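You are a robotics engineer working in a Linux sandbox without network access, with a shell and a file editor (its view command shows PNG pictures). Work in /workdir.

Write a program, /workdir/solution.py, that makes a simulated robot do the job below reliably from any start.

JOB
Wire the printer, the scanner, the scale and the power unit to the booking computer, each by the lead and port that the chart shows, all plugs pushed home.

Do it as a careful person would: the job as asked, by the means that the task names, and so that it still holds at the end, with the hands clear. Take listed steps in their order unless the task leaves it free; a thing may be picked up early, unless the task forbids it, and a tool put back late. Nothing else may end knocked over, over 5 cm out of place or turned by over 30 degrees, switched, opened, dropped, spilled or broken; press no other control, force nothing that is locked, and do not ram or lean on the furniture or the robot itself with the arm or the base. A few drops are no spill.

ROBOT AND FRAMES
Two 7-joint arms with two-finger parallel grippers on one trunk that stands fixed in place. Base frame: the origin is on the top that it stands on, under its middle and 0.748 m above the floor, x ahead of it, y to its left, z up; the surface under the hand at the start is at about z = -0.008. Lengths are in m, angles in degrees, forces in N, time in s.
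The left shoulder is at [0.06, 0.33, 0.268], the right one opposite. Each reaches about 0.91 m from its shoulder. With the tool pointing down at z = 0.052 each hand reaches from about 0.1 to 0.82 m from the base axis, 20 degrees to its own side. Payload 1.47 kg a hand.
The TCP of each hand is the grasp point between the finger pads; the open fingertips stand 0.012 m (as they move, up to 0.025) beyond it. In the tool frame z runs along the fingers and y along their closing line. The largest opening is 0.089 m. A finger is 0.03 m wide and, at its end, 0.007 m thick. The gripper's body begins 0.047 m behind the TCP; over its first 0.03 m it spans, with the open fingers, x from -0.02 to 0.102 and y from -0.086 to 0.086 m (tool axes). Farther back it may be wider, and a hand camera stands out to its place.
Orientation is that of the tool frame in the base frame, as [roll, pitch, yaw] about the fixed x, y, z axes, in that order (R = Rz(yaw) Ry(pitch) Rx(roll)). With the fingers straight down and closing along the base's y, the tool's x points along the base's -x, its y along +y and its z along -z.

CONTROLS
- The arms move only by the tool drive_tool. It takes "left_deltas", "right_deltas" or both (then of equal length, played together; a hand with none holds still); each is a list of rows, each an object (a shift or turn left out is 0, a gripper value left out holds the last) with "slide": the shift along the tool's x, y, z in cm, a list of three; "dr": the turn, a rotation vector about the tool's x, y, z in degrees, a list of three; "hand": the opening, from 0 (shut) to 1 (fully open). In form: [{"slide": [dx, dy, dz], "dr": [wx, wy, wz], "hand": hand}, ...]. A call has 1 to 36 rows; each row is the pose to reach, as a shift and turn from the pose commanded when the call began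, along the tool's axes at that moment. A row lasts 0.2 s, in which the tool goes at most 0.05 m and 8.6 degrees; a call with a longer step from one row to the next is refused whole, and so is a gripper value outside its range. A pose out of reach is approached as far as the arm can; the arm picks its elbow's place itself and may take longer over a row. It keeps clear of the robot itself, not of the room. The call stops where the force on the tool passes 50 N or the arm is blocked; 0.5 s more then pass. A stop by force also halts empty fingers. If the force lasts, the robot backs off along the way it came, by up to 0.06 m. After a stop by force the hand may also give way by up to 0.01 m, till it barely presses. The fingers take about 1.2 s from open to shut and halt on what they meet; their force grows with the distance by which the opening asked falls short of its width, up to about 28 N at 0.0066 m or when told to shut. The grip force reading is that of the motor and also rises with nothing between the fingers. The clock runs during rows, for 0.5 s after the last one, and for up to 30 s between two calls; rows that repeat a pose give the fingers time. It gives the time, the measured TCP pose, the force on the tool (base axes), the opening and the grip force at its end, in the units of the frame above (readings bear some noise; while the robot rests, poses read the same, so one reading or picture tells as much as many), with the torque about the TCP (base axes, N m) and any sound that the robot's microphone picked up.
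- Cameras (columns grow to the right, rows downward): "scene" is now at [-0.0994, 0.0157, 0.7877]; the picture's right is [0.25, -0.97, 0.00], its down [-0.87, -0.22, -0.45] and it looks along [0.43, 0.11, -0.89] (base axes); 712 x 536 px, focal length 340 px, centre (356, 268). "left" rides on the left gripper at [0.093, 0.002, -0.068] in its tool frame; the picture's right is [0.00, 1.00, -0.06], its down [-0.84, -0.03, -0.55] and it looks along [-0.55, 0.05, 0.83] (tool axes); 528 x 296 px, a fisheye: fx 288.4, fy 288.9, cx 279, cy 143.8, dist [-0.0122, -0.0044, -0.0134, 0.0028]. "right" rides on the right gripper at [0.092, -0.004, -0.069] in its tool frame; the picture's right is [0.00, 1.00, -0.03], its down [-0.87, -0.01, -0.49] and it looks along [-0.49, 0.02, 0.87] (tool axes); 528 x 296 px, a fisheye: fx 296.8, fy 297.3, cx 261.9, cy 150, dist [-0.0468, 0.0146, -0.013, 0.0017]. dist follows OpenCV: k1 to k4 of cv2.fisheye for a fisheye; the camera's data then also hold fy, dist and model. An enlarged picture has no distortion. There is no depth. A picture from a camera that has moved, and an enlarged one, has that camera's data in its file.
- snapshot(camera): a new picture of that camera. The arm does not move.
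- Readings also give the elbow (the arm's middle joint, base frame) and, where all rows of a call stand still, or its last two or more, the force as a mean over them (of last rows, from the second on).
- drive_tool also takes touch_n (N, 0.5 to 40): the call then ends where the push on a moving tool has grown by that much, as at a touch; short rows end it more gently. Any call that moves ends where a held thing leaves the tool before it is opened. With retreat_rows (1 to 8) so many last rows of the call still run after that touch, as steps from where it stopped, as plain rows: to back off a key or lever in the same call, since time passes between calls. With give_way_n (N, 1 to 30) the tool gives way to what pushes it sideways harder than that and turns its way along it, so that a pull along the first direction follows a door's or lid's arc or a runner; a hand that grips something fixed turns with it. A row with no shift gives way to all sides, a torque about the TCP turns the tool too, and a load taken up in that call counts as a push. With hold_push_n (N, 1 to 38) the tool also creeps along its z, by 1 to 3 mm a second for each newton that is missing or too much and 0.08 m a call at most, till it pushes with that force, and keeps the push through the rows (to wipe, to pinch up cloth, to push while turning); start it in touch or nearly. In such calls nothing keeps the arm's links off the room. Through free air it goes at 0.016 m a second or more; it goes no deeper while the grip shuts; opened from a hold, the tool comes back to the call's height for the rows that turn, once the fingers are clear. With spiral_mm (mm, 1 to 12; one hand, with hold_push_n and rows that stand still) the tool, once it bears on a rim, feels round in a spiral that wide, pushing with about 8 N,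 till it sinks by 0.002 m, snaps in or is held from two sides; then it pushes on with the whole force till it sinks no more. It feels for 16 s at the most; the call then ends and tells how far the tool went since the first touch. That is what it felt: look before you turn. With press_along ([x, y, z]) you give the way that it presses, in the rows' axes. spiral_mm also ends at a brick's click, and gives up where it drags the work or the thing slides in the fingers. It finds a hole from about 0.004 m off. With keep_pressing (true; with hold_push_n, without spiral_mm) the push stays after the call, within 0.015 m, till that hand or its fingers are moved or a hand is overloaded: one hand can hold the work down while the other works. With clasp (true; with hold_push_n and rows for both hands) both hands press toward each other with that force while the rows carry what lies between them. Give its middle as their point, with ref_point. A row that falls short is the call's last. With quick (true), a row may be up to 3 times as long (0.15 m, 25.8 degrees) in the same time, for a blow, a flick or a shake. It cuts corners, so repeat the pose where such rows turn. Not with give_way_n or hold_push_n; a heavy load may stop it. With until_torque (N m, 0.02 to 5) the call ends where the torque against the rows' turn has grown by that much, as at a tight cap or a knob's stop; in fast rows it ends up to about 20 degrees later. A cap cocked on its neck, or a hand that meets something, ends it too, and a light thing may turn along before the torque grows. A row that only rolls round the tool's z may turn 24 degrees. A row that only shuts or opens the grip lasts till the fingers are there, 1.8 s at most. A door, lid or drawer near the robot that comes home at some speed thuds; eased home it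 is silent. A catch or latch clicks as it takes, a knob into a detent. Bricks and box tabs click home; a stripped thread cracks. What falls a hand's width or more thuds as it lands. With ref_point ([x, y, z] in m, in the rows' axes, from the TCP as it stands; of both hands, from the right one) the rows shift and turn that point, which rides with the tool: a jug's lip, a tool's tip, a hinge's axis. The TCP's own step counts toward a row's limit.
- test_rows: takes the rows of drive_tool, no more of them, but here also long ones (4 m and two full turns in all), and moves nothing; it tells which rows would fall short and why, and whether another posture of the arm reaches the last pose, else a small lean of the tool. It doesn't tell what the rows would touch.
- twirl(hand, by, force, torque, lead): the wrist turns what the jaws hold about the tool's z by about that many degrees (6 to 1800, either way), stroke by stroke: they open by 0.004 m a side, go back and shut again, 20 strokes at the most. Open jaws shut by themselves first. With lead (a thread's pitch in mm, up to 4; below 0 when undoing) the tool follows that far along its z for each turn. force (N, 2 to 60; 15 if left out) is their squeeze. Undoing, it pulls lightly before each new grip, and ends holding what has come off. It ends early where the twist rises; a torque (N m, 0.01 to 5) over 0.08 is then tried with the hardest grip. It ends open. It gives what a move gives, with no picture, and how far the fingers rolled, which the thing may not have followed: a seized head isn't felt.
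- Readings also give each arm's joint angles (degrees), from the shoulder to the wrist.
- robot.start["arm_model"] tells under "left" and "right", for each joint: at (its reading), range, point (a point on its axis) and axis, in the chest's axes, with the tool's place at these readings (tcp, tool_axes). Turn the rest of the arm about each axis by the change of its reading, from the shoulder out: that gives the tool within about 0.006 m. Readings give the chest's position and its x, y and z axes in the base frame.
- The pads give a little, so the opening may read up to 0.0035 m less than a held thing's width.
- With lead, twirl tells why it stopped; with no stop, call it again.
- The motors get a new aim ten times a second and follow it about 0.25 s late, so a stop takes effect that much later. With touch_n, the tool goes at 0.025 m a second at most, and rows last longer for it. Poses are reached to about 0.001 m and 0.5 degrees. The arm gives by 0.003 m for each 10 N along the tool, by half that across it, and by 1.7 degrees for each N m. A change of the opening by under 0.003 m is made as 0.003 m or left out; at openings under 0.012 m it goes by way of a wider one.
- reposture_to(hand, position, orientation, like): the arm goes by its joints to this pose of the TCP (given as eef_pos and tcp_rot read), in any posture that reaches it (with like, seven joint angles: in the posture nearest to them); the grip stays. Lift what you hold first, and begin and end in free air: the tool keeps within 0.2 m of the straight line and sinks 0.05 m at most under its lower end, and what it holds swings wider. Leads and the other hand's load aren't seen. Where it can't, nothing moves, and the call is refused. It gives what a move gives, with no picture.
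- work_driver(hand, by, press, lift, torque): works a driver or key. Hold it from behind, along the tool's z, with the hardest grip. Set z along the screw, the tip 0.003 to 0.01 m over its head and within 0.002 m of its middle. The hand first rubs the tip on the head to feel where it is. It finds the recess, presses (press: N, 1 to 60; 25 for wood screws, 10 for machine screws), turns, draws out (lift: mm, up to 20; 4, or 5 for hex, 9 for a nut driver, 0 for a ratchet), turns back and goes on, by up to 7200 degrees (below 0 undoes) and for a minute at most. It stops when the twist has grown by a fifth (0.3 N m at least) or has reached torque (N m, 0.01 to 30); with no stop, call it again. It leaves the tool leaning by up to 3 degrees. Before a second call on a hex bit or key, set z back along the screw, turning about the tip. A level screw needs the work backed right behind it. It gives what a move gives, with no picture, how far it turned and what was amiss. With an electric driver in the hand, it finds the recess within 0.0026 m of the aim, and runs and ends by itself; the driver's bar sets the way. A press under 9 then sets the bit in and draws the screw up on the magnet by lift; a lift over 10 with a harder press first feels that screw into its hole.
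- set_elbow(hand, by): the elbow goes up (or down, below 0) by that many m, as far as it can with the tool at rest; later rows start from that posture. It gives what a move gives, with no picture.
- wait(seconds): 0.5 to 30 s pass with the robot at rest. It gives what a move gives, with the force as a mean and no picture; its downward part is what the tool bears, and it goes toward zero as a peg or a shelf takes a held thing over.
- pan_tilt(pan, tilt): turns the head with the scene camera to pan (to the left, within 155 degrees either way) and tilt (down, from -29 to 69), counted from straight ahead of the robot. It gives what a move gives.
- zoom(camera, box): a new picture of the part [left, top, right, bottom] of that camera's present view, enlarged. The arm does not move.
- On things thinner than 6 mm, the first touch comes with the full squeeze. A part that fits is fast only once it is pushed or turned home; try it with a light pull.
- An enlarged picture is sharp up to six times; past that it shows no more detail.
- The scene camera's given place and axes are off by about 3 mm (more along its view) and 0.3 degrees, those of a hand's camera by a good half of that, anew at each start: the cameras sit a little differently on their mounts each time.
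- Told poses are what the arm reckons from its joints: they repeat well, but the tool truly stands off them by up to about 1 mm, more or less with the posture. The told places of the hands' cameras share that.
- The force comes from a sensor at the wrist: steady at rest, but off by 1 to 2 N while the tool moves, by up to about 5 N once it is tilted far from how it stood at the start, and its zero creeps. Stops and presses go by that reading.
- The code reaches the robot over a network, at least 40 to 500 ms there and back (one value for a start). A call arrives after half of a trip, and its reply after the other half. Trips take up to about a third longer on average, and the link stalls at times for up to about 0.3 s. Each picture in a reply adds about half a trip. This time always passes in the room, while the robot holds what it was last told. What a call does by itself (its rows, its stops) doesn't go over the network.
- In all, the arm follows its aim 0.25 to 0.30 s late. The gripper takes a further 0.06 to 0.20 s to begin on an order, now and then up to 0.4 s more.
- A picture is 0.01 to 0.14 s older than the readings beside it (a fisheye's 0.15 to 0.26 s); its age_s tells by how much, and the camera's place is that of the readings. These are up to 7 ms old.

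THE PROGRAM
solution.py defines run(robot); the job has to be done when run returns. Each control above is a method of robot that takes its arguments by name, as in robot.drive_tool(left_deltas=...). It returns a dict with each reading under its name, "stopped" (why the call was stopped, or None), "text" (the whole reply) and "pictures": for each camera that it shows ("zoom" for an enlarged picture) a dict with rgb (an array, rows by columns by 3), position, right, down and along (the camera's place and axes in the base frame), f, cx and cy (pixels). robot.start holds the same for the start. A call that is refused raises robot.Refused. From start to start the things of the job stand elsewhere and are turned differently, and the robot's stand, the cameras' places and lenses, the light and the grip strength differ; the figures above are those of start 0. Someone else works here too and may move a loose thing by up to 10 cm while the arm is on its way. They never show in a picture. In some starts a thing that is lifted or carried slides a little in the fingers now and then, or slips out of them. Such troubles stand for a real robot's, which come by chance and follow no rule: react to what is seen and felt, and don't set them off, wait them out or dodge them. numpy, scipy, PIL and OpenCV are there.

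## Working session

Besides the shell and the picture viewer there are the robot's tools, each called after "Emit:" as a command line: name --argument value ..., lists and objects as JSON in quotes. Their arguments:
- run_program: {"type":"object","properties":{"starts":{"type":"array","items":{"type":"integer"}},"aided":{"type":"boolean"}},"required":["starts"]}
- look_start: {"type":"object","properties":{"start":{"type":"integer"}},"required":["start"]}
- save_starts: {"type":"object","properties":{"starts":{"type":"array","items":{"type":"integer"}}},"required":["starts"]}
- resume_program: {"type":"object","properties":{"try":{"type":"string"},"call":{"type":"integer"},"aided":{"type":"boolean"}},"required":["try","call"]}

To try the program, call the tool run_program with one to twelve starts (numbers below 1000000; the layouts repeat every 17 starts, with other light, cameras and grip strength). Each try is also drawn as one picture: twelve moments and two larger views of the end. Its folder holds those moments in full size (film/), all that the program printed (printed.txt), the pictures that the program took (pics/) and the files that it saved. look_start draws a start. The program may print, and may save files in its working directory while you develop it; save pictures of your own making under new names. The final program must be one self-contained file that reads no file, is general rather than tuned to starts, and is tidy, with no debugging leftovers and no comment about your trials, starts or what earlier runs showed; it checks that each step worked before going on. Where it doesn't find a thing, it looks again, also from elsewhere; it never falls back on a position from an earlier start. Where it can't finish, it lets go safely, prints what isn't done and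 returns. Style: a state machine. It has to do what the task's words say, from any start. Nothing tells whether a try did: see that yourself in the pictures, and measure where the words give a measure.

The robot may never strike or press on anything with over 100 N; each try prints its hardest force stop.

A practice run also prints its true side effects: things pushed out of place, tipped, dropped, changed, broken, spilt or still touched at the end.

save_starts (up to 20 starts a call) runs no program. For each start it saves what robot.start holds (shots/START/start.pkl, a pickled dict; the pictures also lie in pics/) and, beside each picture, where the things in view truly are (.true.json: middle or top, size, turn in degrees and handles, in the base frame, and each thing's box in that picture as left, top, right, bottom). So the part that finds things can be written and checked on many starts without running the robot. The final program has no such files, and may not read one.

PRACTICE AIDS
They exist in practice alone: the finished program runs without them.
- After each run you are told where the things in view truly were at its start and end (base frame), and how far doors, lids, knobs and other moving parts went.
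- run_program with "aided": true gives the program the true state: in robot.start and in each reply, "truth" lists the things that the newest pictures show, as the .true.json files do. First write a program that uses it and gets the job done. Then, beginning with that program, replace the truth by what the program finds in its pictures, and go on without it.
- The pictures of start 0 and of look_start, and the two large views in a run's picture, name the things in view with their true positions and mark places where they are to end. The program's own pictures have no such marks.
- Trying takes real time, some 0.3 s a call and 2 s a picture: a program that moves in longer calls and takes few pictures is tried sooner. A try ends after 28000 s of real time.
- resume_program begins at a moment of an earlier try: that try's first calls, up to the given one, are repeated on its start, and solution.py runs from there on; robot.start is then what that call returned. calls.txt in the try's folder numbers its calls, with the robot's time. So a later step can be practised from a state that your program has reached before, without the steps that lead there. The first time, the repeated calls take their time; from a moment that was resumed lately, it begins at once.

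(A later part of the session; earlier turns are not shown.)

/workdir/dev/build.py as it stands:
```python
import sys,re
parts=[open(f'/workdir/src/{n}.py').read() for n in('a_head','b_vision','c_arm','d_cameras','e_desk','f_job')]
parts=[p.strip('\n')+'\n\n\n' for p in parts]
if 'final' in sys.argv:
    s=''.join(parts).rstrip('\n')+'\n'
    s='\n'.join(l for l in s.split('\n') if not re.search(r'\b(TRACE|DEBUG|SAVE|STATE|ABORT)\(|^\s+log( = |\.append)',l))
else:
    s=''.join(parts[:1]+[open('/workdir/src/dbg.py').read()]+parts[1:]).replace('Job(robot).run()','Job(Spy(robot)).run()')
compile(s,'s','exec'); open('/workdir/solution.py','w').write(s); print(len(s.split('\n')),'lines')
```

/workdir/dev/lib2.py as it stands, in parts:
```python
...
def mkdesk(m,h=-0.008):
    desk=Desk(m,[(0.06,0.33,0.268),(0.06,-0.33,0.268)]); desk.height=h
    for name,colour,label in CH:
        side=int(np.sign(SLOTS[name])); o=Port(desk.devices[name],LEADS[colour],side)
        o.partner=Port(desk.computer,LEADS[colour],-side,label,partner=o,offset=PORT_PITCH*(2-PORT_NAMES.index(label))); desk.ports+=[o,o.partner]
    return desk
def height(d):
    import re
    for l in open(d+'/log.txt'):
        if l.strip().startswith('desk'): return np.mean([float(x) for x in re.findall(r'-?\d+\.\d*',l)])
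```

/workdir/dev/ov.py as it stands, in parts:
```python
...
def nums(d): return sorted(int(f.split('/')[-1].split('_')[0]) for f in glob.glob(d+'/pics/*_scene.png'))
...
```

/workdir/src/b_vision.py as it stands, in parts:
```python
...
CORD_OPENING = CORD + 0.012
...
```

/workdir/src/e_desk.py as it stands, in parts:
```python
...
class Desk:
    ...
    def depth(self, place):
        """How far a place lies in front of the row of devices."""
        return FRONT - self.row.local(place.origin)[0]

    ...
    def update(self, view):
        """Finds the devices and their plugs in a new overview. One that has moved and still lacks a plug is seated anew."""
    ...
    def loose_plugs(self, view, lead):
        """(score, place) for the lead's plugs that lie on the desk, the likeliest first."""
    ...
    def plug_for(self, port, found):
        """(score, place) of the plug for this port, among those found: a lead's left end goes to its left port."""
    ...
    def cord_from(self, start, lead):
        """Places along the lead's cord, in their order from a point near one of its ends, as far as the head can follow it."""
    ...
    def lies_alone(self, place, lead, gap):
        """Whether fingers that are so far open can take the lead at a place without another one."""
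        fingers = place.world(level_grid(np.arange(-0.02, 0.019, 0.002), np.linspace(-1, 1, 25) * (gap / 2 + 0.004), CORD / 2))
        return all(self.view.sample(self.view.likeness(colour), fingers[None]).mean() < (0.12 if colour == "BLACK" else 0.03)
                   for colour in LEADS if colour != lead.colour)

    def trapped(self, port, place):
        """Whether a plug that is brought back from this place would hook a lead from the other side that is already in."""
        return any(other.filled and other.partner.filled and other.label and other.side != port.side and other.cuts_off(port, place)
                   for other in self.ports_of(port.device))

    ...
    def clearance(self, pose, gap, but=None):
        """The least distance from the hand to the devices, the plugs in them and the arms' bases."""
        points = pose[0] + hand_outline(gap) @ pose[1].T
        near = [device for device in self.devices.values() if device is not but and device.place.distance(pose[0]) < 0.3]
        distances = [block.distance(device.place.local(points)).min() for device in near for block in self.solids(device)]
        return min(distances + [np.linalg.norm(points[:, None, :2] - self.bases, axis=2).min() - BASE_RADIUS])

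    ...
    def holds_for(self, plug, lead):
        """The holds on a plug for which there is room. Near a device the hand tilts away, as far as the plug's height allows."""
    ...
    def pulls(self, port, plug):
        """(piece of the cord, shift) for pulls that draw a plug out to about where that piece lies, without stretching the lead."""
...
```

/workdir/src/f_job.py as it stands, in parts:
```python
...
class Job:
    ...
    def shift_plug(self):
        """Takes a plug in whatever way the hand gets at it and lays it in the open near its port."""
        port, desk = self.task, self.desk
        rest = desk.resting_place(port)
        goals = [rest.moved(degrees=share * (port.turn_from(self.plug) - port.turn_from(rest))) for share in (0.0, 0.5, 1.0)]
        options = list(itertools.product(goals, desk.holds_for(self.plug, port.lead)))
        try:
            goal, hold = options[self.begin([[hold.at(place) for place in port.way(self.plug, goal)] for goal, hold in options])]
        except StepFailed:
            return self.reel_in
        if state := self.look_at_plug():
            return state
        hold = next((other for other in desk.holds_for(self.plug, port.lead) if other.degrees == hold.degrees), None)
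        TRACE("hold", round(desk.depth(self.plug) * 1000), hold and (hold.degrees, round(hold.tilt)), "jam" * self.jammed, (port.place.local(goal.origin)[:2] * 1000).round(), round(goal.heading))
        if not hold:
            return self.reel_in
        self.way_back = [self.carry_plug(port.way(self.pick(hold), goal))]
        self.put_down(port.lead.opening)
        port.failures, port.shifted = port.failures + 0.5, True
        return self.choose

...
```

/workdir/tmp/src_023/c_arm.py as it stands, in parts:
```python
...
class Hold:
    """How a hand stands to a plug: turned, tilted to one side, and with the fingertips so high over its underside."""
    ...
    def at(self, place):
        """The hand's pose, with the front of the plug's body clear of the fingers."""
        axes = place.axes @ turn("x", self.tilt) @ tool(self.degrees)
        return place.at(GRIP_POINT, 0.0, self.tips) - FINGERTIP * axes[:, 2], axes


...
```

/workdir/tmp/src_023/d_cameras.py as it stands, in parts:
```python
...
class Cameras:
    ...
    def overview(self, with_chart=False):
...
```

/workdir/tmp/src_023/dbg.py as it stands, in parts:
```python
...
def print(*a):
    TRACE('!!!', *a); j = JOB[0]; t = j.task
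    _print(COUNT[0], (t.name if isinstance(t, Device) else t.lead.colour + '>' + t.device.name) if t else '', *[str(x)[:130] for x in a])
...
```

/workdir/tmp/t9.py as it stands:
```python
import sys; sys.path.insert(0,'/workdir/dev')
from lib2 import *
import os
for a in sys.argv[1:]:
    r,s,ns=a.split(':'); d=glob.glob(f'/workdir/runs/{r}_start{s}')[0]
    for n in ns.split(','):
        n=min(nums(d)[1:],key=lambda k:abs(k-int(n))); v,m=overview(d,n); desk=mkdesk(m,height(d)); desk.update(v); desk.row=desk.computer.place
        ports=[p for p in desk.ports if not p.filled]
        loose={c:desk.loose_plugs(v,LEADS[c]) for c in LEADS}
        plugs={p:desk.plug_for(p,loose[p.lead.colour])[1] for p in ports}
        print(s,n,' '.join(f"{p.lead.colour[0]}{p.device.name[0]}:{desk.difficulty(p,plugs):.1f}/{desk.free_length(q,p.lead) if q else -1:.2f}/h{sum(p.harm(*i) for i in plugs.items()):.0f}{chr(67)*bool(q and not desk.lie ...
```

```bash
cd /workdir && sed -n 262,298p src/f_job.py; cat src/e_desk.py
```

```text
        rest = self.desk.resting_place(port)
        rest.heading = np.clip(rest.heading, *sorted((way[0].heading, way[-1].heading)))
        self.way_back = [self.hold.at(place) for place in (rest, rest.moved(z=CARRYING_HEIGHT), way[-3])]
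        if not (lead.round_port or self.holds_squarely(0.001)):
            raise StepFailed("the plug is not squarely in the fingers")
        self.arm.move(*end, touch_n=6)
        self.arm.settle(*end)
        return self.aim_plug

    # ------------------------------------------------------------ states: plugging in

    def aim_plug(self):
        """Touches the front with the plug's tip, which tells how far it stands out, and finds the port above it."""
        place, lead, arm = self.task.place, self.task.lead, self.arm
        touching = arm.touch(0.026 * place.axes[:, 0])
        stands_out = -place.local(touching)[0] - lead.tip - FINGER_HALF_WIDTH
        arm.settle(touching - 0.0015 * place.axes[:, 0], tool(place.heading))
        view = self.cameras.close_up(arm, place.at(-0.01, 0, -0.012), 130)
        SAVE("aim", view, arm.pose, place.origin, place.heading, lead.colour, touching, self.hold.tips + FINGERTIP, arm.reply.get("truth"))
        TRACE("out", round(stands_out * 1000, 1))
        if not 0.0005 < stands_out < 0.013:
            raise StepFailed("the plug's tip does not meet the front where it should")
        shift = find_port(view, place, lead, (0.007, 0.005)) if view.shows(place.at(z=0.002)) else np.zeros(3)
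        height = arm.gap if lead.round_port else lead.height
        self.mouth = place.moved(place.local(touching)[0], shift[1], FINGERTIP + self.hold.tips - height / 2)
        return self.push_plug

    def push_plug(self):
        """Pushes the plug in. Where its tip meets the rim, it tries again a little to one side."""
        for y, z in PROBES:
            self.arm.settle(self.mouth.at(-0.002, y, z), tool(self.mouth.heading), step=0.005)
            if self.press_in(self.mouth.moved(0, y, z)):
                TRACE("in at", y, z)
                return self.release_plug
        raise StepFailed("the plug does not go into its port")

    def press_home(self):
# ---------------------------------------------------------------- what is known about the desk

RAIL_HEIGHT = 0.05
BASE_RADIUS = 0.066
CARRYING_HEIGHT = 0.04
LOOP_DEPTH = 0.175
SLOTS = {"COMPUTER": 0.0, "SCALE": -0.22, "SCANNER": 0.1925, "PRINTER": 0.33, "POWER UNIT": -0.36}
# A plug's score in a picture: from FAINT on it may be there, from SURE on it is.
FAINT, SURE = 0.12, 0.3


@dataclass(eq=False)
class Device:
    """It is done when it stands against the rail, which takes the push of the plugs. seen is where the head saw it then."""
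    name: str
    place: Place = None
    seen: Place = None
    done: bool = False
    failures: float = 0

    @property
    def shape(self):
        return DEVICES[self.name]

    def has_moved(self, place):
        before, slack = (self.seen, 0.002) if self.seen else (self.place, 0.02)
        x, y, _ = np.abs(before.local(place.origin))
        swing = np.radians(abs(place.heading - before.heading)) * self.shape.blocks[0].half[1]
        return max(x + swing, y / 2) > slack


@dataclass(eq=False)
class Port:
    """It is done when its plug is home. side is 1 for the left one of a lead's two ports and -1 for the right one."""
    device: Device
    lead: Lead
    side: int
    label: str = None
    offset: float = 0.0
    partner: "Port" = None
    pushed: bool = False
    filled: bool = False
    awkward: bool = False
    shifted: bool = False
    failures: float = 0

    @property
    def done(self):
        return self.pushed and self.filled

    @property
    def place(self):
        return self.device.place.moved(FRONT, self.offset, PORT_HEIGHT)

    def looks_filled(self, view, device_place):
        neck = device_place.world(level_grid(FRONT - np.arange(0.02, 0.045, 0.002), [self.offset], PORT_HEIGHT + 0.003))
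        steps = np.arange(-4, 5) * 0.001
        return view.sample(view.likeness(self.lead.colour), neck + level_grid(steps, steps)[:, None]).mean(axis=1).max() > 0.58

    def loop(self):
        """Points along the loop in which the lead lies when both of its ends are in, from this end on."""
        here, there, angles = self.place.origin, self.partner.place.origin, np.linspace(0, np.pi, 41)[:, None]
        return (here + there + np.cos(angles) * (here - there)) / 2 - np.sin(angles) * LOOP_DEPTH * self.place.axes[:, 0]

    def cuts_off(self, other, plug):
        """Whether this end of the loop runs between another port and its plug."""
        (xs, ys, _), (x, y, _) = other.place.local(self.loop()[20::-1]).T, other.place.local(plug.origin)
        return other.side * ys[-1] > 0 and x > xs[0] and other.side * (y - np.interp(x, xs, ys)) > 0

    def harm(self, other, plug):
        """From 0 to 3, how much this lead, once in, is in the way of a plug that goes to another port of its kind."""
        if not plug or other is self or bool(other.label) != bool(self.label):
            return 0.0
        covers = np.interp(min(map(plug.distance, self.loop())), (0.02, 0.045), (3, 0))
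        return max(covers, self.cuts_off(other, plug) * (1.5 if other.side == self.side else 3))

    def turn_from(self, plug):
        """The plug's heading against the port's, counted the way round that puts no loop into the lead."""
        return 90 * self.side + wrap(plug.heading - self.place.heading - 90 * self.side)

    def way(self, plug, goal=None):
        """Places that take a plug over the other leads and clear of the devices to a goal, or else to just below the port."""
        port, lead = self.place, self.lead
        goal = goal or port.moved(-BODY / 2 - lead.tip - 0.014, 0, -0.010 - lead.height / 2)
        start, end = (*port.local(plug.origin), self.turn_from(plug)), (*port.local(goal.origin), goal.heading - port.heading)
        raised = np.array([start, end])
        raised[:, 2] = CARRYING_HEIGHT - PORT_HEIGHT
        across = np.linspace(*np.minimum(raised, (-0.1, np.inf, np.inf, np.inf)), 2 + int(abs(start[3] - end[3]) / 90))
        return [port.moved(*step) for step in (start, raised[0], *across, raised[1], end)]


class Desk:
    """Where the things are, and where there is room for a hand."""

    def __init__(self, middle, bases):
        self.middle, self.bases = middle, np.array(bases)[:, :2]
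        self.devices = {name: Device(name) for name in SLOTS}
        self.computer = self.devices["COMPUTER"]
        self.ports = []
        self.height = 0.0
        self.row = None
        self.view = None

    def ports_of(self, device):
        return [port for port in self.ports if port.device is device]

    def spots(self, near, far, pitch):
        return level_grid(np.arange(near, far, pitch), self.middle + np.arange(-0.75, 0.7, pitch), self.height)

    def depth(self, place):
        """How far a place lies in front of the row of devices."""
        return FRONT - self.row.local(place.origin)[0]

    # ------------------------------------------------------------ devices

    def update(self, view):
        """Finds the devices and their plugs in a new overview. One that has moved and still lacks a plug is seated anew."""
        self.view = view
        for device in self.devices.values():
            guess, ports = device.seen or device.place, self.ports_of(device)
            score, place = view.refine(device.shape, guess.moved(z=self.height - guess.origin[2])) if guess else (0, None)
            if score < 0.22 or not device.done:
                place = view.best(device.shape, self.spots(0.24, 0.7, 0.01), np.arange(-84, 85, 12), 0.15, place)
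            if not place:
                raise StepFailed(f"the {device.name} is not in sight")
            for port in ports:
                port.filled = port.looks_filled(view, place)
                TRACE("PORT", port.lead.colour, device.name, port.pushed, port.filled) if port.pushed != port.filled else None
            if not device.done or device.has_moved(place):
                TRACE("moved", device.name, ((device.seen or device.place).local(place.origin) * 1000).round(1), round(place.heading - (device.seen or device.place).heading, 1)) if device.done else None
                device.done = device.done and all(port.done for port in ports)
                device.place, device.seen = place, None
            if device.done:
                device.seen = device.seen or place

    def slot(self, device):
        if device.name == "POWER UNIT":
            return min(SLOTS[device.name], self.row.local(self.devices["SCALE"].place.origin)[1] - 0.135)
        return SLOTS[device.name]

    def far_from_slot(self, device):
        if device is self.computer:
            return False
        (x, y, _), turned = self.row.local(device.place.origin), device.place.heading - self.row.heading
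        slide, aside, askew = (0.1, 0.025, 20) if device.name == "SCALE" else (0.03, 0.015, 9)
        return not -slide < x < 0.03 or abs(y - self.slot(device)) > aside or abs(turned) > askew

    def way_to_slot(self, device):
        """Places for a device: up, clear of the rail for turning, square, along the rail, up to it and down."""
        (x, y, _), turned = self.row.local(device.place.origin), device.place.heading - self.row.heading
        behind = x > DEPTH / 2
        lift = 0.018 + RAIL_HEIGHT * behind
        swing = np.hypot(*device.shape.blocks[0].half[:2]) - DEPTH / 2 + 0.005
        free = x if behind else min(x, -swing * min(abs(turned) / 25, 1), -0.005)
        slot = self.slot(device)
        steps = [(x, y, 0, turned), (x, y, lift, turned), (free, y, lift, turned), (free, y, lift, 0),
                 (free, slot, lift, 0), (-0.005 - 0.005 * behind, slot, lift, 0), (-0.005, slot, 0, 0)]
        return [self.row.moved(*step) for step in steps]

    # ------------------------------------------------------------ leads

    def lead_spots(self, view, lead, width):
        """Spots on the open desk where the lead's colour shows, at least so wide."""
        tops = self.spots(-0.05, 0.55, 0.003) + 0.6 * lead.height * UP
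        tops = tops[view.shows(tops)]
        column, row = view.project(tops)
        tops = tops[cv2.erode(view.likeness(lead.colour), view.square(width))[row.astype(int), column.astype(int)] > 0.3]
        for device in self.devices.values():
            for block in self.solids(device):
                tops = tops[~block.hides(device.place.local(tops), device.place.local(view.eye))]
        return tops - 0.6 * lead.height * UP

    def loose_plugs(self, view, lead):
        """(score, place) for the lead's plugs that lie on the desk, the likeliest first."""
        spots = self.lead_spots(view, lead, 0.005)
        for port in self.ports:
            if port.filled and port.lead is lead:
                sight = port.place.at(-BODY / 2) - view.eye
                seeming = view.eye + sight * (self.height + lead.height / 2 - view.eye[2]) / sight[2]
                spots = spots[np.linalg.norm(spots - seeming, axis=1) > 0.035]
        found = [(score * (1 - 0.6 * self.runs_on(view, place, lead)), place)
                 for score, place in view.find(lead.plug, spots, np.arange(-180, 180, 15), 6)]
        return sorted((item for item in found if item[0] > FAINT), key=lambda item: -item[0])

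    @staticmethod
    def runs_on(view, plug, lead):
        """From 0 to 1, how plainly the cord goes on past a plug's tip, as where a cord and its shadow only look like a plug."""
        ahead = level_grid(np.linspace(0.016, 0.05, 18), np.arange(-0.01, 0.0101, 0.001), CORD).reshape(18, -1, 3)
        return view.sample(view.likeness(lead.colour), plug.world(ahead)).max(axis=1).min()

    def plug_for(self, port, found):
        """(score, place) of the plug for this port, among those found: a lead's left end goes to its left port."""
        def outward(item):
            return port.side * self.row.axes[:, 1] @ (item[1].at(0.1) - (port.place.origin + port.partner.place.origin) / 2)

        if not port.partner.filled:
            both = len(found) > 1 and found[1][0] > SURE
            found = [max(found[:2], key=outward)] if both else [item for item in found if outward(item) > 0]
        return found[0] if found else (0.0, None)

    def cord_from(self, start, lead):
        """Places along the lead's cord, in their order from a point near one of its ends, as far as the head can follow it."""
        spots = self.lead_spots(self.view, lead, 0.0)
        spots = spots[self.row.local(spots)[:, 0] < FRONT - 0.025]
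        pieces = sorted(self.view.candidates(lead.cord, spots, np.arange(-90, 90, 10), 40, 0.5),
                        key=lambda piece: piece.distance(start))
        if not pieces or pieces[0].distance(start) > 0.12:
            return []
        gaps = np.array([[piece.distance(other.origin) for other in pieces] for piece in pieces])
        lengths, before = dijkstra(minimum_spanning_tree(gaps * (gaps < 0.1)), False, 0, True)
        chain = [np.nan_to_num(lengths, posinf=0.0).argmax()]
        while chain[0]:
            chain.insert(0, before[chain[0]])
        return [pieces[index] for index in chain]

    def free_length(self, plug, lead):
        """How much of a lead shows from its plug on, before it passes under something. Black has to be darker than shadows."""
        xs, ys = np.arange(-0.35, FRONT - 0.01, 0.001), np.arange(-0.7, 0.7, 0.001)
        grid = self.row.world(level_grid(xs, ys, CORD)).reshape(len(xs), -1, 3)
        mask = self.view.sample(self.view.likeness(lead.colour), grid) > 0.62
        if lead.colour == "BLACK":
            light, near = self.view.sample(self.view.features["light"], grid), np.linalg.norm(grid - plug.origin, axis=2)
            mask = mask & (near < 0.04) | (light < 0.65 * np.percentile(light[near < 0.04], 3))
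        x, y, _ = (self.row.local(plug.origin) - (xs[0], ys[0], 0)) / 0.001
        outlines, _ = cv2.findContours(np.uint8(mask), cv2.RETR_EXTERNAL, cv2.CHAIN_APPROX_NONE)
        return max((0.0005 * cv2.arcLength(outline, True) for outline in outlines
                    if cv2.pointPolygonTest(outline, (y, x), True) > -1), default=0.0)

    def crosses_a_lead(self, plug, goal, lead):
        """Whether the straight way from a plug to a point goes over another lead."""
        way = np.linspace(plug.origin, (*goal[:2], plug.origin[2]), 200) + CORD * UP
        others = self.view.sample(self.view.strands(LEADS.keys() - {lead.colour}), way[None])[0]
        return np.any(others[np.linalg.norm(way - way[0], axis=1) > 0.03] > 0.6)

    def lies_alone(self, place, lead, gap):
        """Whether fingers that are so far open can take the lead at a place without another one."""
        fingers = place.world(level_grid(np.arange(-0.02, 0.019, 0.002), np.linspace(-1, 1, 25) * (gap / 2 + 0.004), CORD / 2))
        return all(self.view.sample(self.view.likeness(colour), fingers[None]).mean() < (0.12 if colour == "BLACK" else 0.03)
                   for colour in LEADS if colour != lead.colour)

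    def trapped(self, port, place):
        """Whether a plug that is brought back from this place would hook a lead from the other side that is already in."""
        return any(other.filled and other.partner.filled and other.label and other.side != port.side and other.cuts_off(port, place)
                   for other in self.ports_of(port.device))

    def in_a_jam(self, port, plugs):
        """Whether this lead, once in, would be in another's way, while its own plug lies where others would be in its way."""
        return (not port.shifted and sum(port.harm(*item) for item in plugs.items()) > 2.5
                and sum(other.harm(port, plugs[port]) for other in plugs) > 2)

    def difficulty(self, port, plugs):
        """The outer ends go in before those at the computer, which draws the leads apart.

        Of each kind, a plug comes the sooner the more freely it lies and the less its lead will be in the others' way.
        """
        plug, lead = plugs[port], port.lead
        cost = 0.4 * port.failures ** 2 + 10.0 * (port.device is self.computer)
        harm = sum(port.harm(*item) for item in plugs.items())
        if not plug:
            return cost + harm + 3.0
        pinned = np.interp(self.free_length(plug, lead), (0.05, 0.1, 0.27, 0.32), (3, 1.2, 0.6, 0))
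        pinned *= 3 if self.crosses_a_lead(plug, port.place.at(-0.12), lead) else 1
        crowded = 0.0 if self.lies_alone(plug, lead, lead.opening) else 1.5
        if self.depth(plug) < 0.1 and not self.has_room(plug, lead):
            harm = 0.0
        return cost + 4.0 * self.depth(plug) + pinned + crowded + (min(harm, 2.5) if self.in_a_jam(port, plugs) else harm)

    # ------------------------------------------------------------ room for the hand

    def solids(self, device):
        """The device's blocks and those of the plugs in it."""
        return device.shape.blocks + [Block((FRONT - 0.045, FRONT), span(port.lead.width, port.offset), span(0.012, PORT_HEIGHT), 0.0, None)
                                      for port in self.ports_of(device) if port.filled]

    def clearance(self, pose, gap, but=None):
        """The least distance from the hand to the devices, the plugs in them and the arms' bases."""
        points = pose[0] + hand_outline(gap) @ pose[1].T
        near = [device for device in self.devices.values() if device is not but and device.place.distance(pose[0]) < 0.3]
        distances = [block.distance(device.place.local(points)).min() for device in near for block in self.solids(device)]
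        return min(distances + [np.linalg.norm(points[:, None, :2] - self.bases, axis=2).min() - BASE_RADIUS])

    def has_room(self, plug, lead, hold=STRAIGHT):
        return self.clearance(hold.at(plug), lead.opening) > (0.002 if hold.tilt else 0.006)

    def holds_for(self, plug, lead):
        """The holds on a plug for which there is room. Near a device the hand tilts away, as far as the plug's height allows."""
        spread = lead.opening / 2 + FINGER_THICKNESS
        most = (lead.height - 0.0025) / (spread + lead.width / 2)
        for degrees in (0, 180):
            tilted = (Hold(degrees, np.degrees(np.arcsin(sine)), spread * abs(sine)) for sine in most * np.array([0.6, -0.6, 0.8, -0.8, 1, -1]))
            roomiest = max(tilted, key=lambda hold: min(self.clearance(hold.at(plug), lead.opening), 0.007))
            yield from [hold for hold in (Hold(degrees), roomiest) if self.has_room(plug, lead, hold)][:1]

    def near_a_base(self, place):
        return np.linalg.norm(self.bases - place.origin[:2], axis=1).min() < 0.21

    def in_the_open(self, place):
        return self.depth(place) > 0.085 and not self.near_a_base(place)

    def barest(self, places, own_colour=None):
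        """The place with the most bare desk round it and behind it."""
        bare = np.maximum(self.view.likeness("desk"), self.view.likeness(own_colour or "desk"))
        patch = level_grid(np.arange(-0.09, 0.04, 0.002), np.arange(-0.036, 0.037, 0.002))
        weights = 1 / (0.01 + np.hypot(patch[:, 0] / 2, patch[:, 1]))
        return max(places, key=lambda place: self.view.sample(bare, place.world(patch)[None])[0] @ weights)

    def resting_place(self, port):
        """A bare place for a plug before its port, out of the other leads' way and turned as an evenly bent cord turns it."""
        def drawbacks(place):
            return 4 * (not self.in_the_open(place)) + round(sum(other.harm(port, place) for other in self.ports))

        places = [port.place.moved(-depth, port.side * aside, -PORT_HEIGHT, port.side * 400 * (depth - 0.04))
                  for depth in np.arange(0.1, 0.25 if port.label else 0.16, 0.015) for aside in np.arange(-0.045, 0.1, 0.015)]
        ratings = [drawbacks(place) for place in places]
        return self.barest([place for place, rating in zip(places, ratings) if rating == min(ratings)], port.lead.colour)

    def pulls(self, port, plug):
        """(piece of the cord, shift) for pulls that draw a plug out to about where that piece lies, without stretching the lead."""
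        lead, anchor = port.lead, port.partner.place.moved(-0.04)
        cord = self.cord_from(plug.at(-0.04), lead) if plug else self.cord_from(anchor.at(-0.04), lead)[::-1]
        for index, piece in enumerate(cord):
            end, rest = plug or cord[0], cord[index:] + [anchor]
            length = sum(one.distance(other.origin) for one, other in zip(rest, rest[1:])) if port.partner.filled else np.inf
            if (plug and plug.distance(piece.origin) < 0.045 or length < 0.08 or self.trapped(port, piece)
                    or self.near_a_base(piece) or not self.lies_alone(piece, lead, CORD_OPENING)):
                continue
            onward = bearing(rest[1].origin - ([end] + cord)[index].origin)
            goals = [Place(piece.origin, onward + degrees).moved(share * (0.07 + end.distance(piece.origin)))
                     for share in (1.0, 0.6) for degrees in sorted(range(-75, 76, 15), key=abs)]
            yield from [(piece, goal.origin - piece.origin) for goal in goals
                        if self.in_the_open(goal) and goal.distance(anchor.origin) < length - 0.01][:1]

    def landing(self, view, plug, lead, hold):
        """How far ahead of their hold on a plug, and how far open, the fingers can come down between the leads, if anywhere."""
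        own = [block.corners(0.0015) for block in lead.plug.blocks] + [lead.plug.blocks[1].corners(0.003) - (0.012, 0, 0)]
        strands = view.without(view.strands(LEADS), [plug.world(corners) for corners in own])
        beside = [(ahead, lead.opening) for ahead in sorted(np.arange(-7, 17) * 0.003, key=abs)]
        for ahead, gap in beside + [(lead.tip + 0.039, 0.0), (-0.028, 0.012)]:
            across = np.linspace(-1, 1, 23) * (gap / 2 + 0.008)
            fingers = plug.moved(ahead).world(np.vstack([level_grid(np.arange(-0.022, 0.012, 0.002), across, z) for z in (0.003, 0.022)]))
            if view.sample(strands, fingers[None]).mean() < 0.005 and self.has_room(plug.moved(ahead), lead, hold):
                return ahead, gap
        return None
```

```bash
cd /workdir && sed -i 's/"jam" \* self.jammed/"jam" * int(self.jammed)/; s/{'"'"'\*'"'"' \* port.pushed}/{'"'"'*'"'"' * int(port.pushed)}/' src/f_job.py && grep -n 'int(self.jammed)\|int(port.pushed)' src/f_job.py | cut -c1-80; N=3000 python dev/lg.py 024 28 0 10000
```

```text
216:        TRACE("hold", round(desk.depth(self.plug) * 1000), hold and (hold.de
536:            log.append(f"{advance * 1000:.1f}:{-force[0]:.0f}{'*' * int(port
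== 28 (layout 11) L0 R0  29 COMPUTE: R0 look [-14.9 -1.7] 0.3 |  77 SCALE: R0 look [-14.8 -1.3] 0.4 |  103 SCANNER: LIFT L0 look [-10.5 -1.5] 0.8 | R0 port 0.6 [0 1 -3.8] |  148 PRINTER: LIFT L0 look [-11.4 -6.1] 0.5 | L1  188 POWER U: LIFT R0 R1 port 0.66 [0 2 -3] | 
237 Y>SCALE: R1 plug 0.61 [0 -12] 0 | out 8.0 | ok | 
295 O>SCANN: L2 ok | 
349 B>POWER: R3f ok | 
410 W>PRINT: L3f ok | 
473 B>COMPU: L0 ok | 
528 Y>COMPU: SHIFT REEL !neither YELLOW plug nor its cord can be got at | 
533 Y>COMPU: SHIFT REEL !neither YELLOW plug nor its cord can be got at | 
538 W>COMPU: R0 plug 0.57 [2 -12] -1 | ok | 
596 O>COMPU: SHIFT R0 plug 0.4 [4 -13] -2 |  596 t1019
```

```bash
cd /workdir && python dev/build.py && python dev/ov.py 024 28; ls runs 2>/dev/null | tail -3; ls -d */ ; cat dev/lib2.py; cat tmp/t15.py
```

```text
1814 lines
[0, 4, 33, 271, 332, 389, 453, 518, 575, 580, 585, 644]
024_start29
024_start31
024_start32
dev/
pics/
runs/
shots/
src/
start0/
tmp/
import sys; sys.path.insert(0,'/workdir/dev')
import lib
from lib import *
for n in ('c_arm','d_cameras','e_desk'):
    exec(open(f'/workdir/src/{n}.py').read(), lib.__dict__)
from lib import *
from ov import overview, nums
CH=[("PRINTER","WHITE","PRINT"),("SCANNER","ORANGE","SCAN"),("SCALE","YELLOW","SCALE"),("POWER UNIT","BLACK","POWER")]
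def mkdesk(m,h=-0.008):
    desk=Desk(m,[(0.06,0.33,0.268),(0.06,-0.33,0.268)]); desk.height=h
    for name,colour,label in CH:
        side=int(np.sign(SLOTS[name])); o=Port(desk.devices[name],LEADS[colour],side)
        o.partner=Port(desk.computer,LEADS[colour],-side,label,partner=o,offset=PORT_PITCH*(2-PORT_NAMES.index(label))); desk.ports+=[o,o.partner]
    return desk
def height(d):
    import re
    for l in open(d+'/log.txt'):
        if l.strip().startswith('desk'): return np.mean([float(x) for x in re.findall(r'-?\d+\.\d*',l)])
import sys,time; sys.path.insert(0,'/workdir/dev')
from lib2 import *
ims=[]
for a in sys.argv[1:]:
    r,s,n,c=a.split(':'); d=glob.glob(f'/workdir/runs/{r}_start{s}')[0]
    n=min(nums(d)[1:],key=lambda k:abs(k-int(n))); v,m=overview(d,n); desk=mkdesk(m,height(d)); desk.update(v); desk.row=desk.computer.place
    y=desk.row.origin[1]; W=.7; w=390; im=v.flatten(np.array([.3,y,0.0]),np.array([0,-1,0]),np.array([1,0,0]),W,.38,W/w).astype(np.uint8)[...,::-1].copy()
    px=lambda p:(int(w/2-(p[1]-y)*w/W),int(im.shape[0]/2-(p[0]-.3)*w/W))
    for p in desk.ports:
        if p.label and p.lead.colour[0] in c:
            q=desk.plug_for(p,desk.loose_plugs(v,p.lead))[1]; t0=time.time(); rest=desk.resting_place(p); print('|',round(time.time()-t0,1),end='')
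            cv2.arrowedLine(im,px(rest.at(-.02)),px(rest.at(.02)),(255,0,255),2)
            for piece,shift in list(desk.pulls(p,q))[:2]: cv2.arrowedLine(im,px(piece.origin),px(piece.origin+shift),(0,255,0),1)
    ims.append(im)
grid(ims,4,'/workdir/tmp/a.png')
```

```bash
cd /workdir && python dev/ov2.py 2 700 024:28:518,575,585,644 && python tmp/t9.py 024:28:518,575,585 | sed 's/PORT[A-Za-z ]*True //g'; cat dev/ov2.py; ls 024_start29 | head; du -sh runs; df -h /workdir | tail -1
```

```text
28 518 WC:13.9/0.55/h3 OC:14.4/0.49/h6CJ YC:12.5/0.21/h4J BC:11.8/0.58/h1
28 575 WC:13.9/0.55/h3 OC:14.4/0.49/h3CJ YC:12.5/0.21/h3J
28 585 WC:13.9/0.54/h3 OC:14.4/0.49/h3CJ YC:12.5/0.21/h3J
# ov2.py cols width  run:start:num[:y:w] ...  (num = nearest overview at/after call)
import sys,glob
sys.path.insert(0,'/workdir/dev')
from ov import *
cols,w=int(sys.argv[1]),int(sys.argv[2]); ims=[]
for a in sys.argv[3:]:
    p=a.split(':'); d=glob.glob(f'/workdir/runs/{p[0]}_start{p[1]}')[0]
    for n in p[2].split(','):
        n=min(nums(d)[1:],key=lambda k:abs(k-int(n))); v,m=overview(d,n)
        y=float(p[3]) if len(p)>3 else m-0.06; W=float(p[4]) if len(p)>4 else 0.95
        im=v.flatten(np.array([.32,y,0.005]),np.array([0,-1,0]),np.array([1,0,0]),W,.38,W/w).astype(np.uint8)[...,::-1].copy()
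        cv2.putText(im,f'{p[1]}:{n}',(3,15),0,.5,(0,255,255),1); ims.append(im)
grid(ims,cols,'/workdir/tmp/a.png')
3.2G	runs
/dev/vda        252G  4.8G   77G   6% /ls: cannot access '024_start29': No such file or directory
```

View /workdir/tmp/a.png

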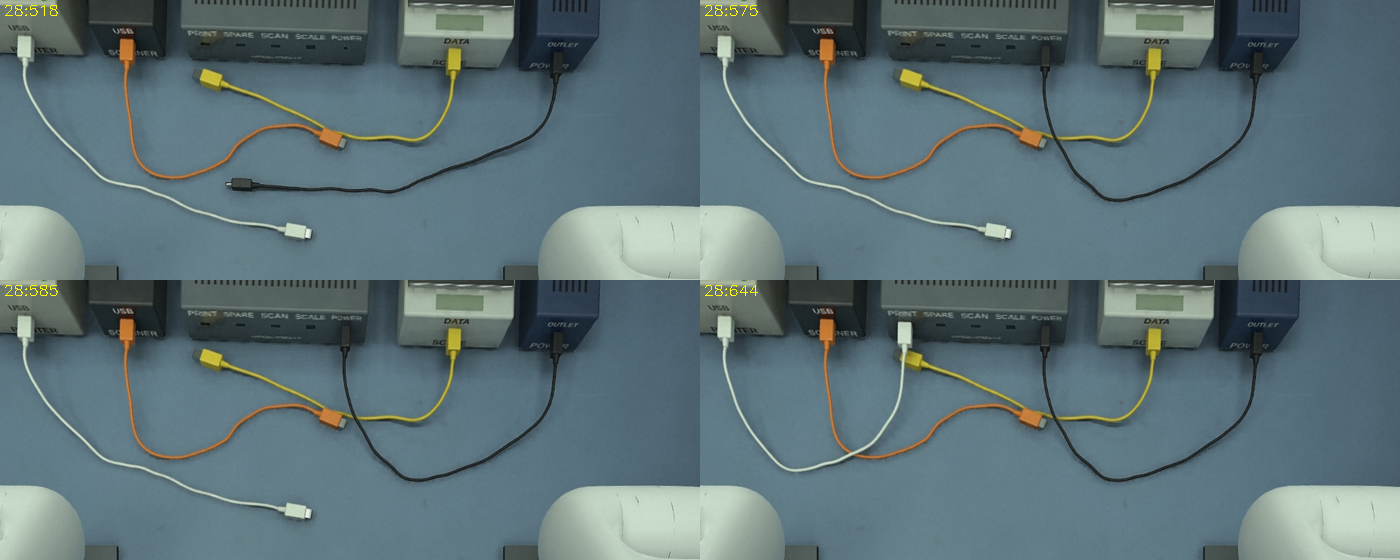

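```bash
cd /workdir && cat > tmp/t16.py <<'E'
import sys,time; sys.path.insert(0,'/workdir/dev')
from lib2 import *
r,s,n,c=sys.argv[1].split(':'); d=glob.glob(f'/workdir/runs/{r}_start{s}')[0]
n=min(nums(d)[1:],key=lambda k:abs(k-int(n))); v,m=overview(d,n); desk=mkdesk(m,height(d)); desk.update(v); desk.row=desk.computer.place
p=next(p for p in desk.ports if p.label and p.lead.colour[0]==c); lead=p.lead
q=desk.plug_for(p,desk.loose_plugs(v,p.lead))[1]
print(q.origin.round(3),q.heading,desk.depth(q),list(desk.holds_for(q,lead)))
for deg in (0,180):
  for t in (-20,-15,-10,0,10,15,20): print(deg,t,round(desk.clearance(Hold(deg,t).at(q),lead.opening),4),end=' | ')
print()
for pc in desk.cord_from(q.at(-0.04),lead):
    print(pc.origin[:2].round(3),round(pc.heading),'depth',round(desk.depth(pc),3),'alone',desk.lies_alone(pc,lead,CORD_OPENING),'trap',desk.trapped(p,pc),[round(desk.clearance(Hold(g).at(pc),lead.opening),3) for g in (0,180)])
for pc,sh in desk.pulls(p,q): print(pc.origin.round(3),sh.round(3))
E
python tmp/t16.py 024:28:575:Y; sed -n 1,264p src/c_arm.py
```

```text
PORT BLACK COMPUTER False True PORT YELLOW SCALE False True PORT ORANGE SCANNER False True PORT WHITE PRINTER False True PORT BLACK POWER UNIT False True [ 0.405  0.135 -0.008] 70.78926878862714 0.029172740345511504 [Hold(degrees=0, tilt=np.float64(-18.832766628928766), tips=np.float64(0.006456140350877194)), Hold(degrees=180, tilt=np.float64(-18.832766628928766), tips=np.float64(0.006456140350877194))]
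0 -20 0.0072 | 0 -15 0.0016 | 0 -10 0.0 | 0 0 0.0 | 0 10 0.0 | 0 15 0.0 | 0 20 0.0 | 180 -20 0.0072 | 180 -15 0.0016 | 180 -10 0.0 | 180 0 0.0 | 180 10 0.0 | 180 15 0.0 | 180 20 0.0 | 
[0.397 0.109] 70 depth 0.036 alone True trap False [np.float64(0.0), np.float64(0.0)]
[0.388 0.082] 70 depth 0.044 alone True trap False [np.float64(0.0), np.float64(0.0)]
[0.379 0.058] 60 depth 0.052 alone True trap False [np.float64(0.005), np.float64(0.005)]
[0.367 0.034] 70 depth 0.063 alone True trap False [np.float64(0.014), np.float64(0.011)]
[ 0.388  0.082 -0.008] [-0.071 -0.104  0.   ]
[ 0.379  0.058 -0.008] [-0.061 -0.139  0.   ]
[ 0.367  0.034 -0.008] [-0.041 -0.173  0.   ]

# ---------------------------------------------------------------- arms

class Linkage:
    """Kinematics of one arm: a shoulder of three joints, an elbow and an offset wrist."""

    def __init__(self, model, chest):
        self.limits = np.array(model["range"], float)
        points, axes = np.array(model["point"] + [model["tcp"]]) + chest, np.array(model["axis"], float)
        tool_axes = np.array(model["tool_axes"]).T
        for i, angle in enumerate(model["at"]):
            back = rotation_matrix(-angle * axes[i] / np.linalg.norm(axes[i]))
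            points[i:] = points[i] + (points[i:] - points[i]) @ back.T
            axes[i:] = axes[i:] @ back.T
            tool_axes = back @ tool_axes
        self.signs = np.sign(axes.sum(axis=1))
        self.shoulder, self.flange = points[1], np.round(tool_axes)
        self.upper, self.fore, self.hand = np.diff(points[[1, 3, 5, 7]], axis=0) * (1, 0, 1)

    def forward(self, angles):
        """The tool's position and axes, a point on each joint's axis, and those axes."""
        frame, point, points, axes = np.eye(3), self.shoulder, [], []
        links = {3: self.upper, 4: self.fore, 6: self.hand}
        for i, angle in enumerate(angles * self.signs):
            if i in links:
                point = point + frame @ links[i]
            points.append(point)
            axes.append(frame[:, 2 - i % 2] * self.signs[i])
            frame = frame @ turn("zy"[i % 2], angle)
        return point, frame @ self.flange, np.array(points), np.array(axes)

    def postures(self, position, axes):
        """Joint angles that give the pose, for a range of angles of the last joint."""
        upper, fore = np.linalg.norm(self.upper), np.linalg.norm(self.fore)
        straight = bearing(self.upper[::-2]) - bearing(self.fore[::-2])
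        for last in np.arange(-168.0, 169.0, 6.0):
            wrist_axes = axes @ self.flange.T @ turn("z", -last)
            reach = position - wrist_axes @ self.hand - self.shoulder
            cosine = (reach @ reach - upper ** 2 - fore ** 2) / (2 * upper * fore)
            if abs(cosine) >= 1:
                continue
            elbow = straight + np.degrees(np.arccos(cosine))
            own_reach = self.upper + turn("y", elbow) @ self.fore
            aim = turn("z", bearing(reach)) @ turn("y", bearing((reach[2], np.hypot(*reach[:2]))))
            untilt = turn("y", -bearing(own_reach[::-2]))
            forearm, hinge = (untilt @ turn("y", elbow))[:, 2], aim.T @ wrist_axes[:, 1]
            cosine = -forearm[2] * hinge[2] / (forearm[0] * np.hypot(*hinge[:2]) + 1e-12)
            if abs(cosine) >= 1:
                continue
            for side in (1, -1):
                frame = aim @ turn("z", bearing(hinge) + side * np.degrees(np.arccos(cosine))) @ untilt
                first, second, third = bearing(frame[:, 2]), np.degrees(np.arccos(frame[2, 2])), bearing(frame[2] * (-1, 1, 1))
                if abs(third) > 90:
                    first, second, third = wrap(first + 180), -second, wrap(third + 180)
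                rest = (frame @ turn("y", elbow)).T @ wrist_axes
                fifth, sixth = bearing((rest[1, 1], -rest[0, 1])), bearing((rest[2, 2], -rest[2, 0]))
                yield np.array([first, second, third, elbow, fifth, sixth, last]) * self.signs

    def strain(self, angles, points):
        """How awkward a posture is: joints near their stops, the elbow low or far to one side."""
        room = np.minimum(angles - self.limits[:, 0], self.limits[:, 1] - angles)
        reach, elbow = points[5] - self.shoulder, points[3] - self.shoulder
        elbow = elbow - reach * (elbow @ reach) / (reach @ reach)
        sideways = elbow @ np.cross(UP, reach) / np.hypot(*reach[:2])
        swivel = np.degrees(np.arcsin(min(abs(sideways) / np.linalg.norm(elbow), 1.0)))
        if room.min() < 3 or swivel > 60 or elbow[2] < 0:
            return np.inf
        return (swivel / 30) ** 2 + np.sum(np.maximum(1 - room / 20, 0) ** 2) * 4 + (angles[5] < 0)

    def route_strain(self, angles, route):
        """The worst strain when the route is followed from a posture with the least joint motion."""
        position, axes, points, hinges = self.forward(angles)
        worst = self.strain(angles, points)
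        for start, goal in zip(route, route[1:]):
            for target, target_axes in poses_between(start, goal, 0.02, 5.0):
                if worst == np.inf:
                    return worst
                error = np.r_[target - position, np.radians(rotation_vector(target_axes @ axes.T))]
                jacobian = np.vstack([np.cross(hinges, position - points).T, hinges.T])
                step = jacobian.T @ np.linalg.solve(jacobian @ jacobian.T + 1e-5 * np.eye(6), error)
                angles = angles + np.degrees(step)
                position, axes, points, hinges = self.forward(angles)
                reached = np.linalg.norm(target - position) < 0.01
                worst = max(worst, self.strain(angles, points)) if reached else np.inf
        return worst

    def starts(self, route):
        """(strain, angles) of the easiest posture from which the route can be followed, for each way of holding the wrist."""
        easiest = {}
        for angles in self.postures(*route[0]):
            kind, strain = (angles[5] > 0, angles[6] > 0), self.route_strain(angles, route)
            if strain < easiest.get(kind, (np.inf,))[0]:
                easiest[kind] = (strain, angles)
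        return easiest.values()


FULL_OPENING = 0.089
FINGERTIP = 0.025
FINGER_HALF_WIDTH = 0.015
FINGER_THICKNESS = 0.007
GRIP_POINT = -0.0055
TRAVEL_HEIGHT = 0.27
LOOKING_HEIGHT = 0.15
PARKED = np.array([0.0, -50.0, -25.0, 105.0, 0.0, 125.0, 0.0])
TURNING = np.array([10.0, -50.0, 0.0, 110.0])


@lru_cache
def hand_outline(gap):
    """Points on the outside of the fingers, the gripper's body and the camera, in the tool's frame."""
    points = []
    for above_tips in np.arange(0.0, 0.18, 0.006):
        side = gap / 2 + np.interp(above_tips, (0.0, 0.044, 0.058, 0.072, 0.1), (FINGER_THICKNESS, 0.018, 0.032, 0.038, 0.044))
        front = np.interp(above_tips, (0.05, 0.072, 0.1, 0.12), (FINGER_HALF_WIDTH, 0.02, 0.02, 0.04))
        points.append(level_grid((-front, 0.0, front), np.linspace(-side, side, 7), FINGERTIP - above_tips))
        if above_tips > 0.07:
            points.append(level_grid(np.linspace(0.03, 0.115, 6), (-0.025, 0.025), FINGERTIP - above_tips))
    return np.vstack(points)


def finger_corners(gap, side):
    """The corners of a solid round one finger, in the tool's frame."""
    return np.vstack([level_grid((-0.018, 0.018), side * (gap / 2 + np.array([-0.002, thickness])), z)
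                      for thickness, z in ((0.009, FINGERTIP + 0.002), (0.028, -0.035))])


@dataclass(frozen=True)
class Hold:
    """How a hand stands to a plug: turned, tilted to one side, and with the fingertips so high over its underside."""
    degrees: float = 0.0
    tilt: float = 0.0
    tips: float = 0.0013

    def at(self, place):
        """The hand's pose, with the front of the plug's body clear of the fingers."""
        axes = place.axes @ turn("x", self.tilt) @ tool(self.degrees)
        return place.at(GRIP_POINT, 0.0, self.tips) - FINGERTIP * axes[:, 2], axes


STRAIGHT = Hold()


class Arm:
    """One arm. It keeps track of the commanded pose, from which drive_tool counts its rows."""

    def __init__(self, robot, side):
        self.robot, self.side = robot, side
        self.linkage = Linkage(robot.start["arm_model"][side], np.array(robot.start["chest position"]))
        self.reply = robot.start
        self.aim = self.first_pose = self.pose

    def read(self, name):
        return np.array(self.reply[f"{self.side}_{name}"], float)

    @property
    def pose(self):
        return self.position, Rotation.from_euler("xyz", self.read("tcp_rot"), degrees=True).as_matrix()

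    @property
    def position(self):
        return self.read("eef_pos")

    @property
    def force(self):
        return self.read("ft_force")

    @property
    def gap(self):
        return float(self.read("finger_gap"))

    def rows(self, poses):
        origin, axes = self.aim
        return [{"slide": (100 * axes.T @ (position - origin)).tolist(),
                 "dr": rotation_vector(axes.T @ goal).tolist()} for position, goal in poses]

    def drive(self, position=None, axes=None, gap=None, step=0.03, turn_step=7.5, rest=1, **options):
        """Goes in a straight line. Tells whether nothing stopped it."""
        goal = (self.aim[0] if position is None else np.array(position, float), self.aim[1] if axes is None else axes)
        poses = poses_between(self.aim, goal, step, turn_step) + [goal] * rest
        while poses:
            batch, poses = poses[:22], poses[22:]
            rows = self.rows(batch)
            if gap is not None:
                rows[0]["hand"] = min(gap / FULL_OPENING, 1.0)
            self.reply = self.robot.drive_tool(**{f"{self.side}_deltas": rows}, **options)
            DEBUG(self, goal)
            if "out of reach" in self.reply["text"]:
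                self.aim = self.pose
                raise StepFailed(f"a pose is out of the {self.side} arm's reach")
            if self.reply["stopped"]:
                self.aim = self.pose
                return False
            self.aim = batch[-1]
        return True

    def move(self, *pose, **options):
        if not self.drive(*pose, **options):
            raise StepFailed(f"the {self.side} arm was stopped: {self.reply['stopped']}")

    def settle(self, position, axes, **options):
        """Goes to a pose in free air and takes out the error that is left."""
        self.move(position, axes, rest=2, **options)
        for _ in range(2):
            reached, reached_axes = self.pose
            if np.linalg.norm(position - reached) > 0.006:
                raise StepFailed(f"something is in the way of the {self.side} hand")
            if np.linalg.norm(position - reached) > 0.0003 or np.linalg.norm(rotation_vector(axes @ reached_axes.T)) > 0.3:
                self.move(self.aim[0] + position - reached, axes @ reached_axes.T @ self.aim[1], rest=2)

    def touch(self, shift):
        """Feels along the shift. Gives the position where the hand met something."""
        if self.drive(self.aim[0] + shift, step=0.0025, touch_n=4):
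            raise StepFailed("the hand felt nothing where something should be")
        return self.position

    def grip(self, gap):
        self.drive(gap=gap, rest=3)

    def can_follow(self, route):
        poses = [pose for start, goal in zip([self.aim] + route, route) for pose in poses_between(start, goal, 1.0, 45.0)]
        text = self.robot.test_rows(**{f"{self.side}_deltas": self.rows(poses)})["text"]
        TRACE(text[:300]) if "fall short" in text else None
        return "fall short" not in text

    def over(self, position, axes):
        """A pose high over the desk and well within reach, near the one given."""
        outward = (position - self.linkage.shoulder)[:2]
        outward *= np.clip(np.linalg.norm(outward), 0.24, 0.52) / np.linalg.norm(outward)
        return np.array([*(self.linkage.shoulder[:2] + outward), TRAVEL_HEIGHT]), axes

    def rise(self):
        if self.position[2] < TRAVEL_HEIGHT - 0.01:
            for position in (self.aim[0] + 0.04 * UP, self.over(*self.aim)[0]):
                with suppress(StepFailed):
                    self.drive(position, rest=0)

    def swing_to(self, angles, splits=2):
        """Goes by the joints, in halves if the way is too wide for one go. Tells whether it got there."""
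        present = self.read("joint angles")
        if np.abs(present - angles).max() < 2:
            return True
        position, axes, _, _ = self.linkage.forward(angles)
        try:
            self.reply = self.robot.reposture_to(
                hand=self.side, position=position.tolist(), like=angles.tolist(),
                orientation=Rotation.from_matrix(axes).as_euler("xyz", degrees=True).tolist())
        except self.robot.Refused:
            TRACE("refused", self.side, present.round(), angles.round()) if not splits else None
            return splits > 0 and self.swing_to((present + angles) / 2, splits - 1) and self.swing_to(angles, splits - 1)
        self.aim = self.pose
        TRACE("posture", self.side, angles.round(), self.read("joint angles").round(), self.reply["stopped"]) if self.reply["stopped"] or np.abs(angles - self.read("joint angles")).max() > 12 else None
        return not self.reply["stopped"]

    def take_posture(self, angles):
        """Rises and goes to a posture. A wrist that has to turn over does so high up, where there is room."""
        self.rise()
        ends = (self.read("joint angles"), angles)
        stops = [np.r_[TURNING, (end[4], -85, 0) if end[5] < 0 else PARKED[4:]] for end in ends]
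        return all(self.swing_to(stop) for stop in stops * int(abs(stops[0][4] - stops[1][4]) > 90) + [angles])

    def park(self, swing=0.0):
        """Folds the arm up out of the head's view, swung inward about its base by so many degrees."""
        if not self.take_posture(PARKED + swing * np.eye(7)[0]):
            raise StepFailed(f"the {self.side} arm does not get out of the way")
```

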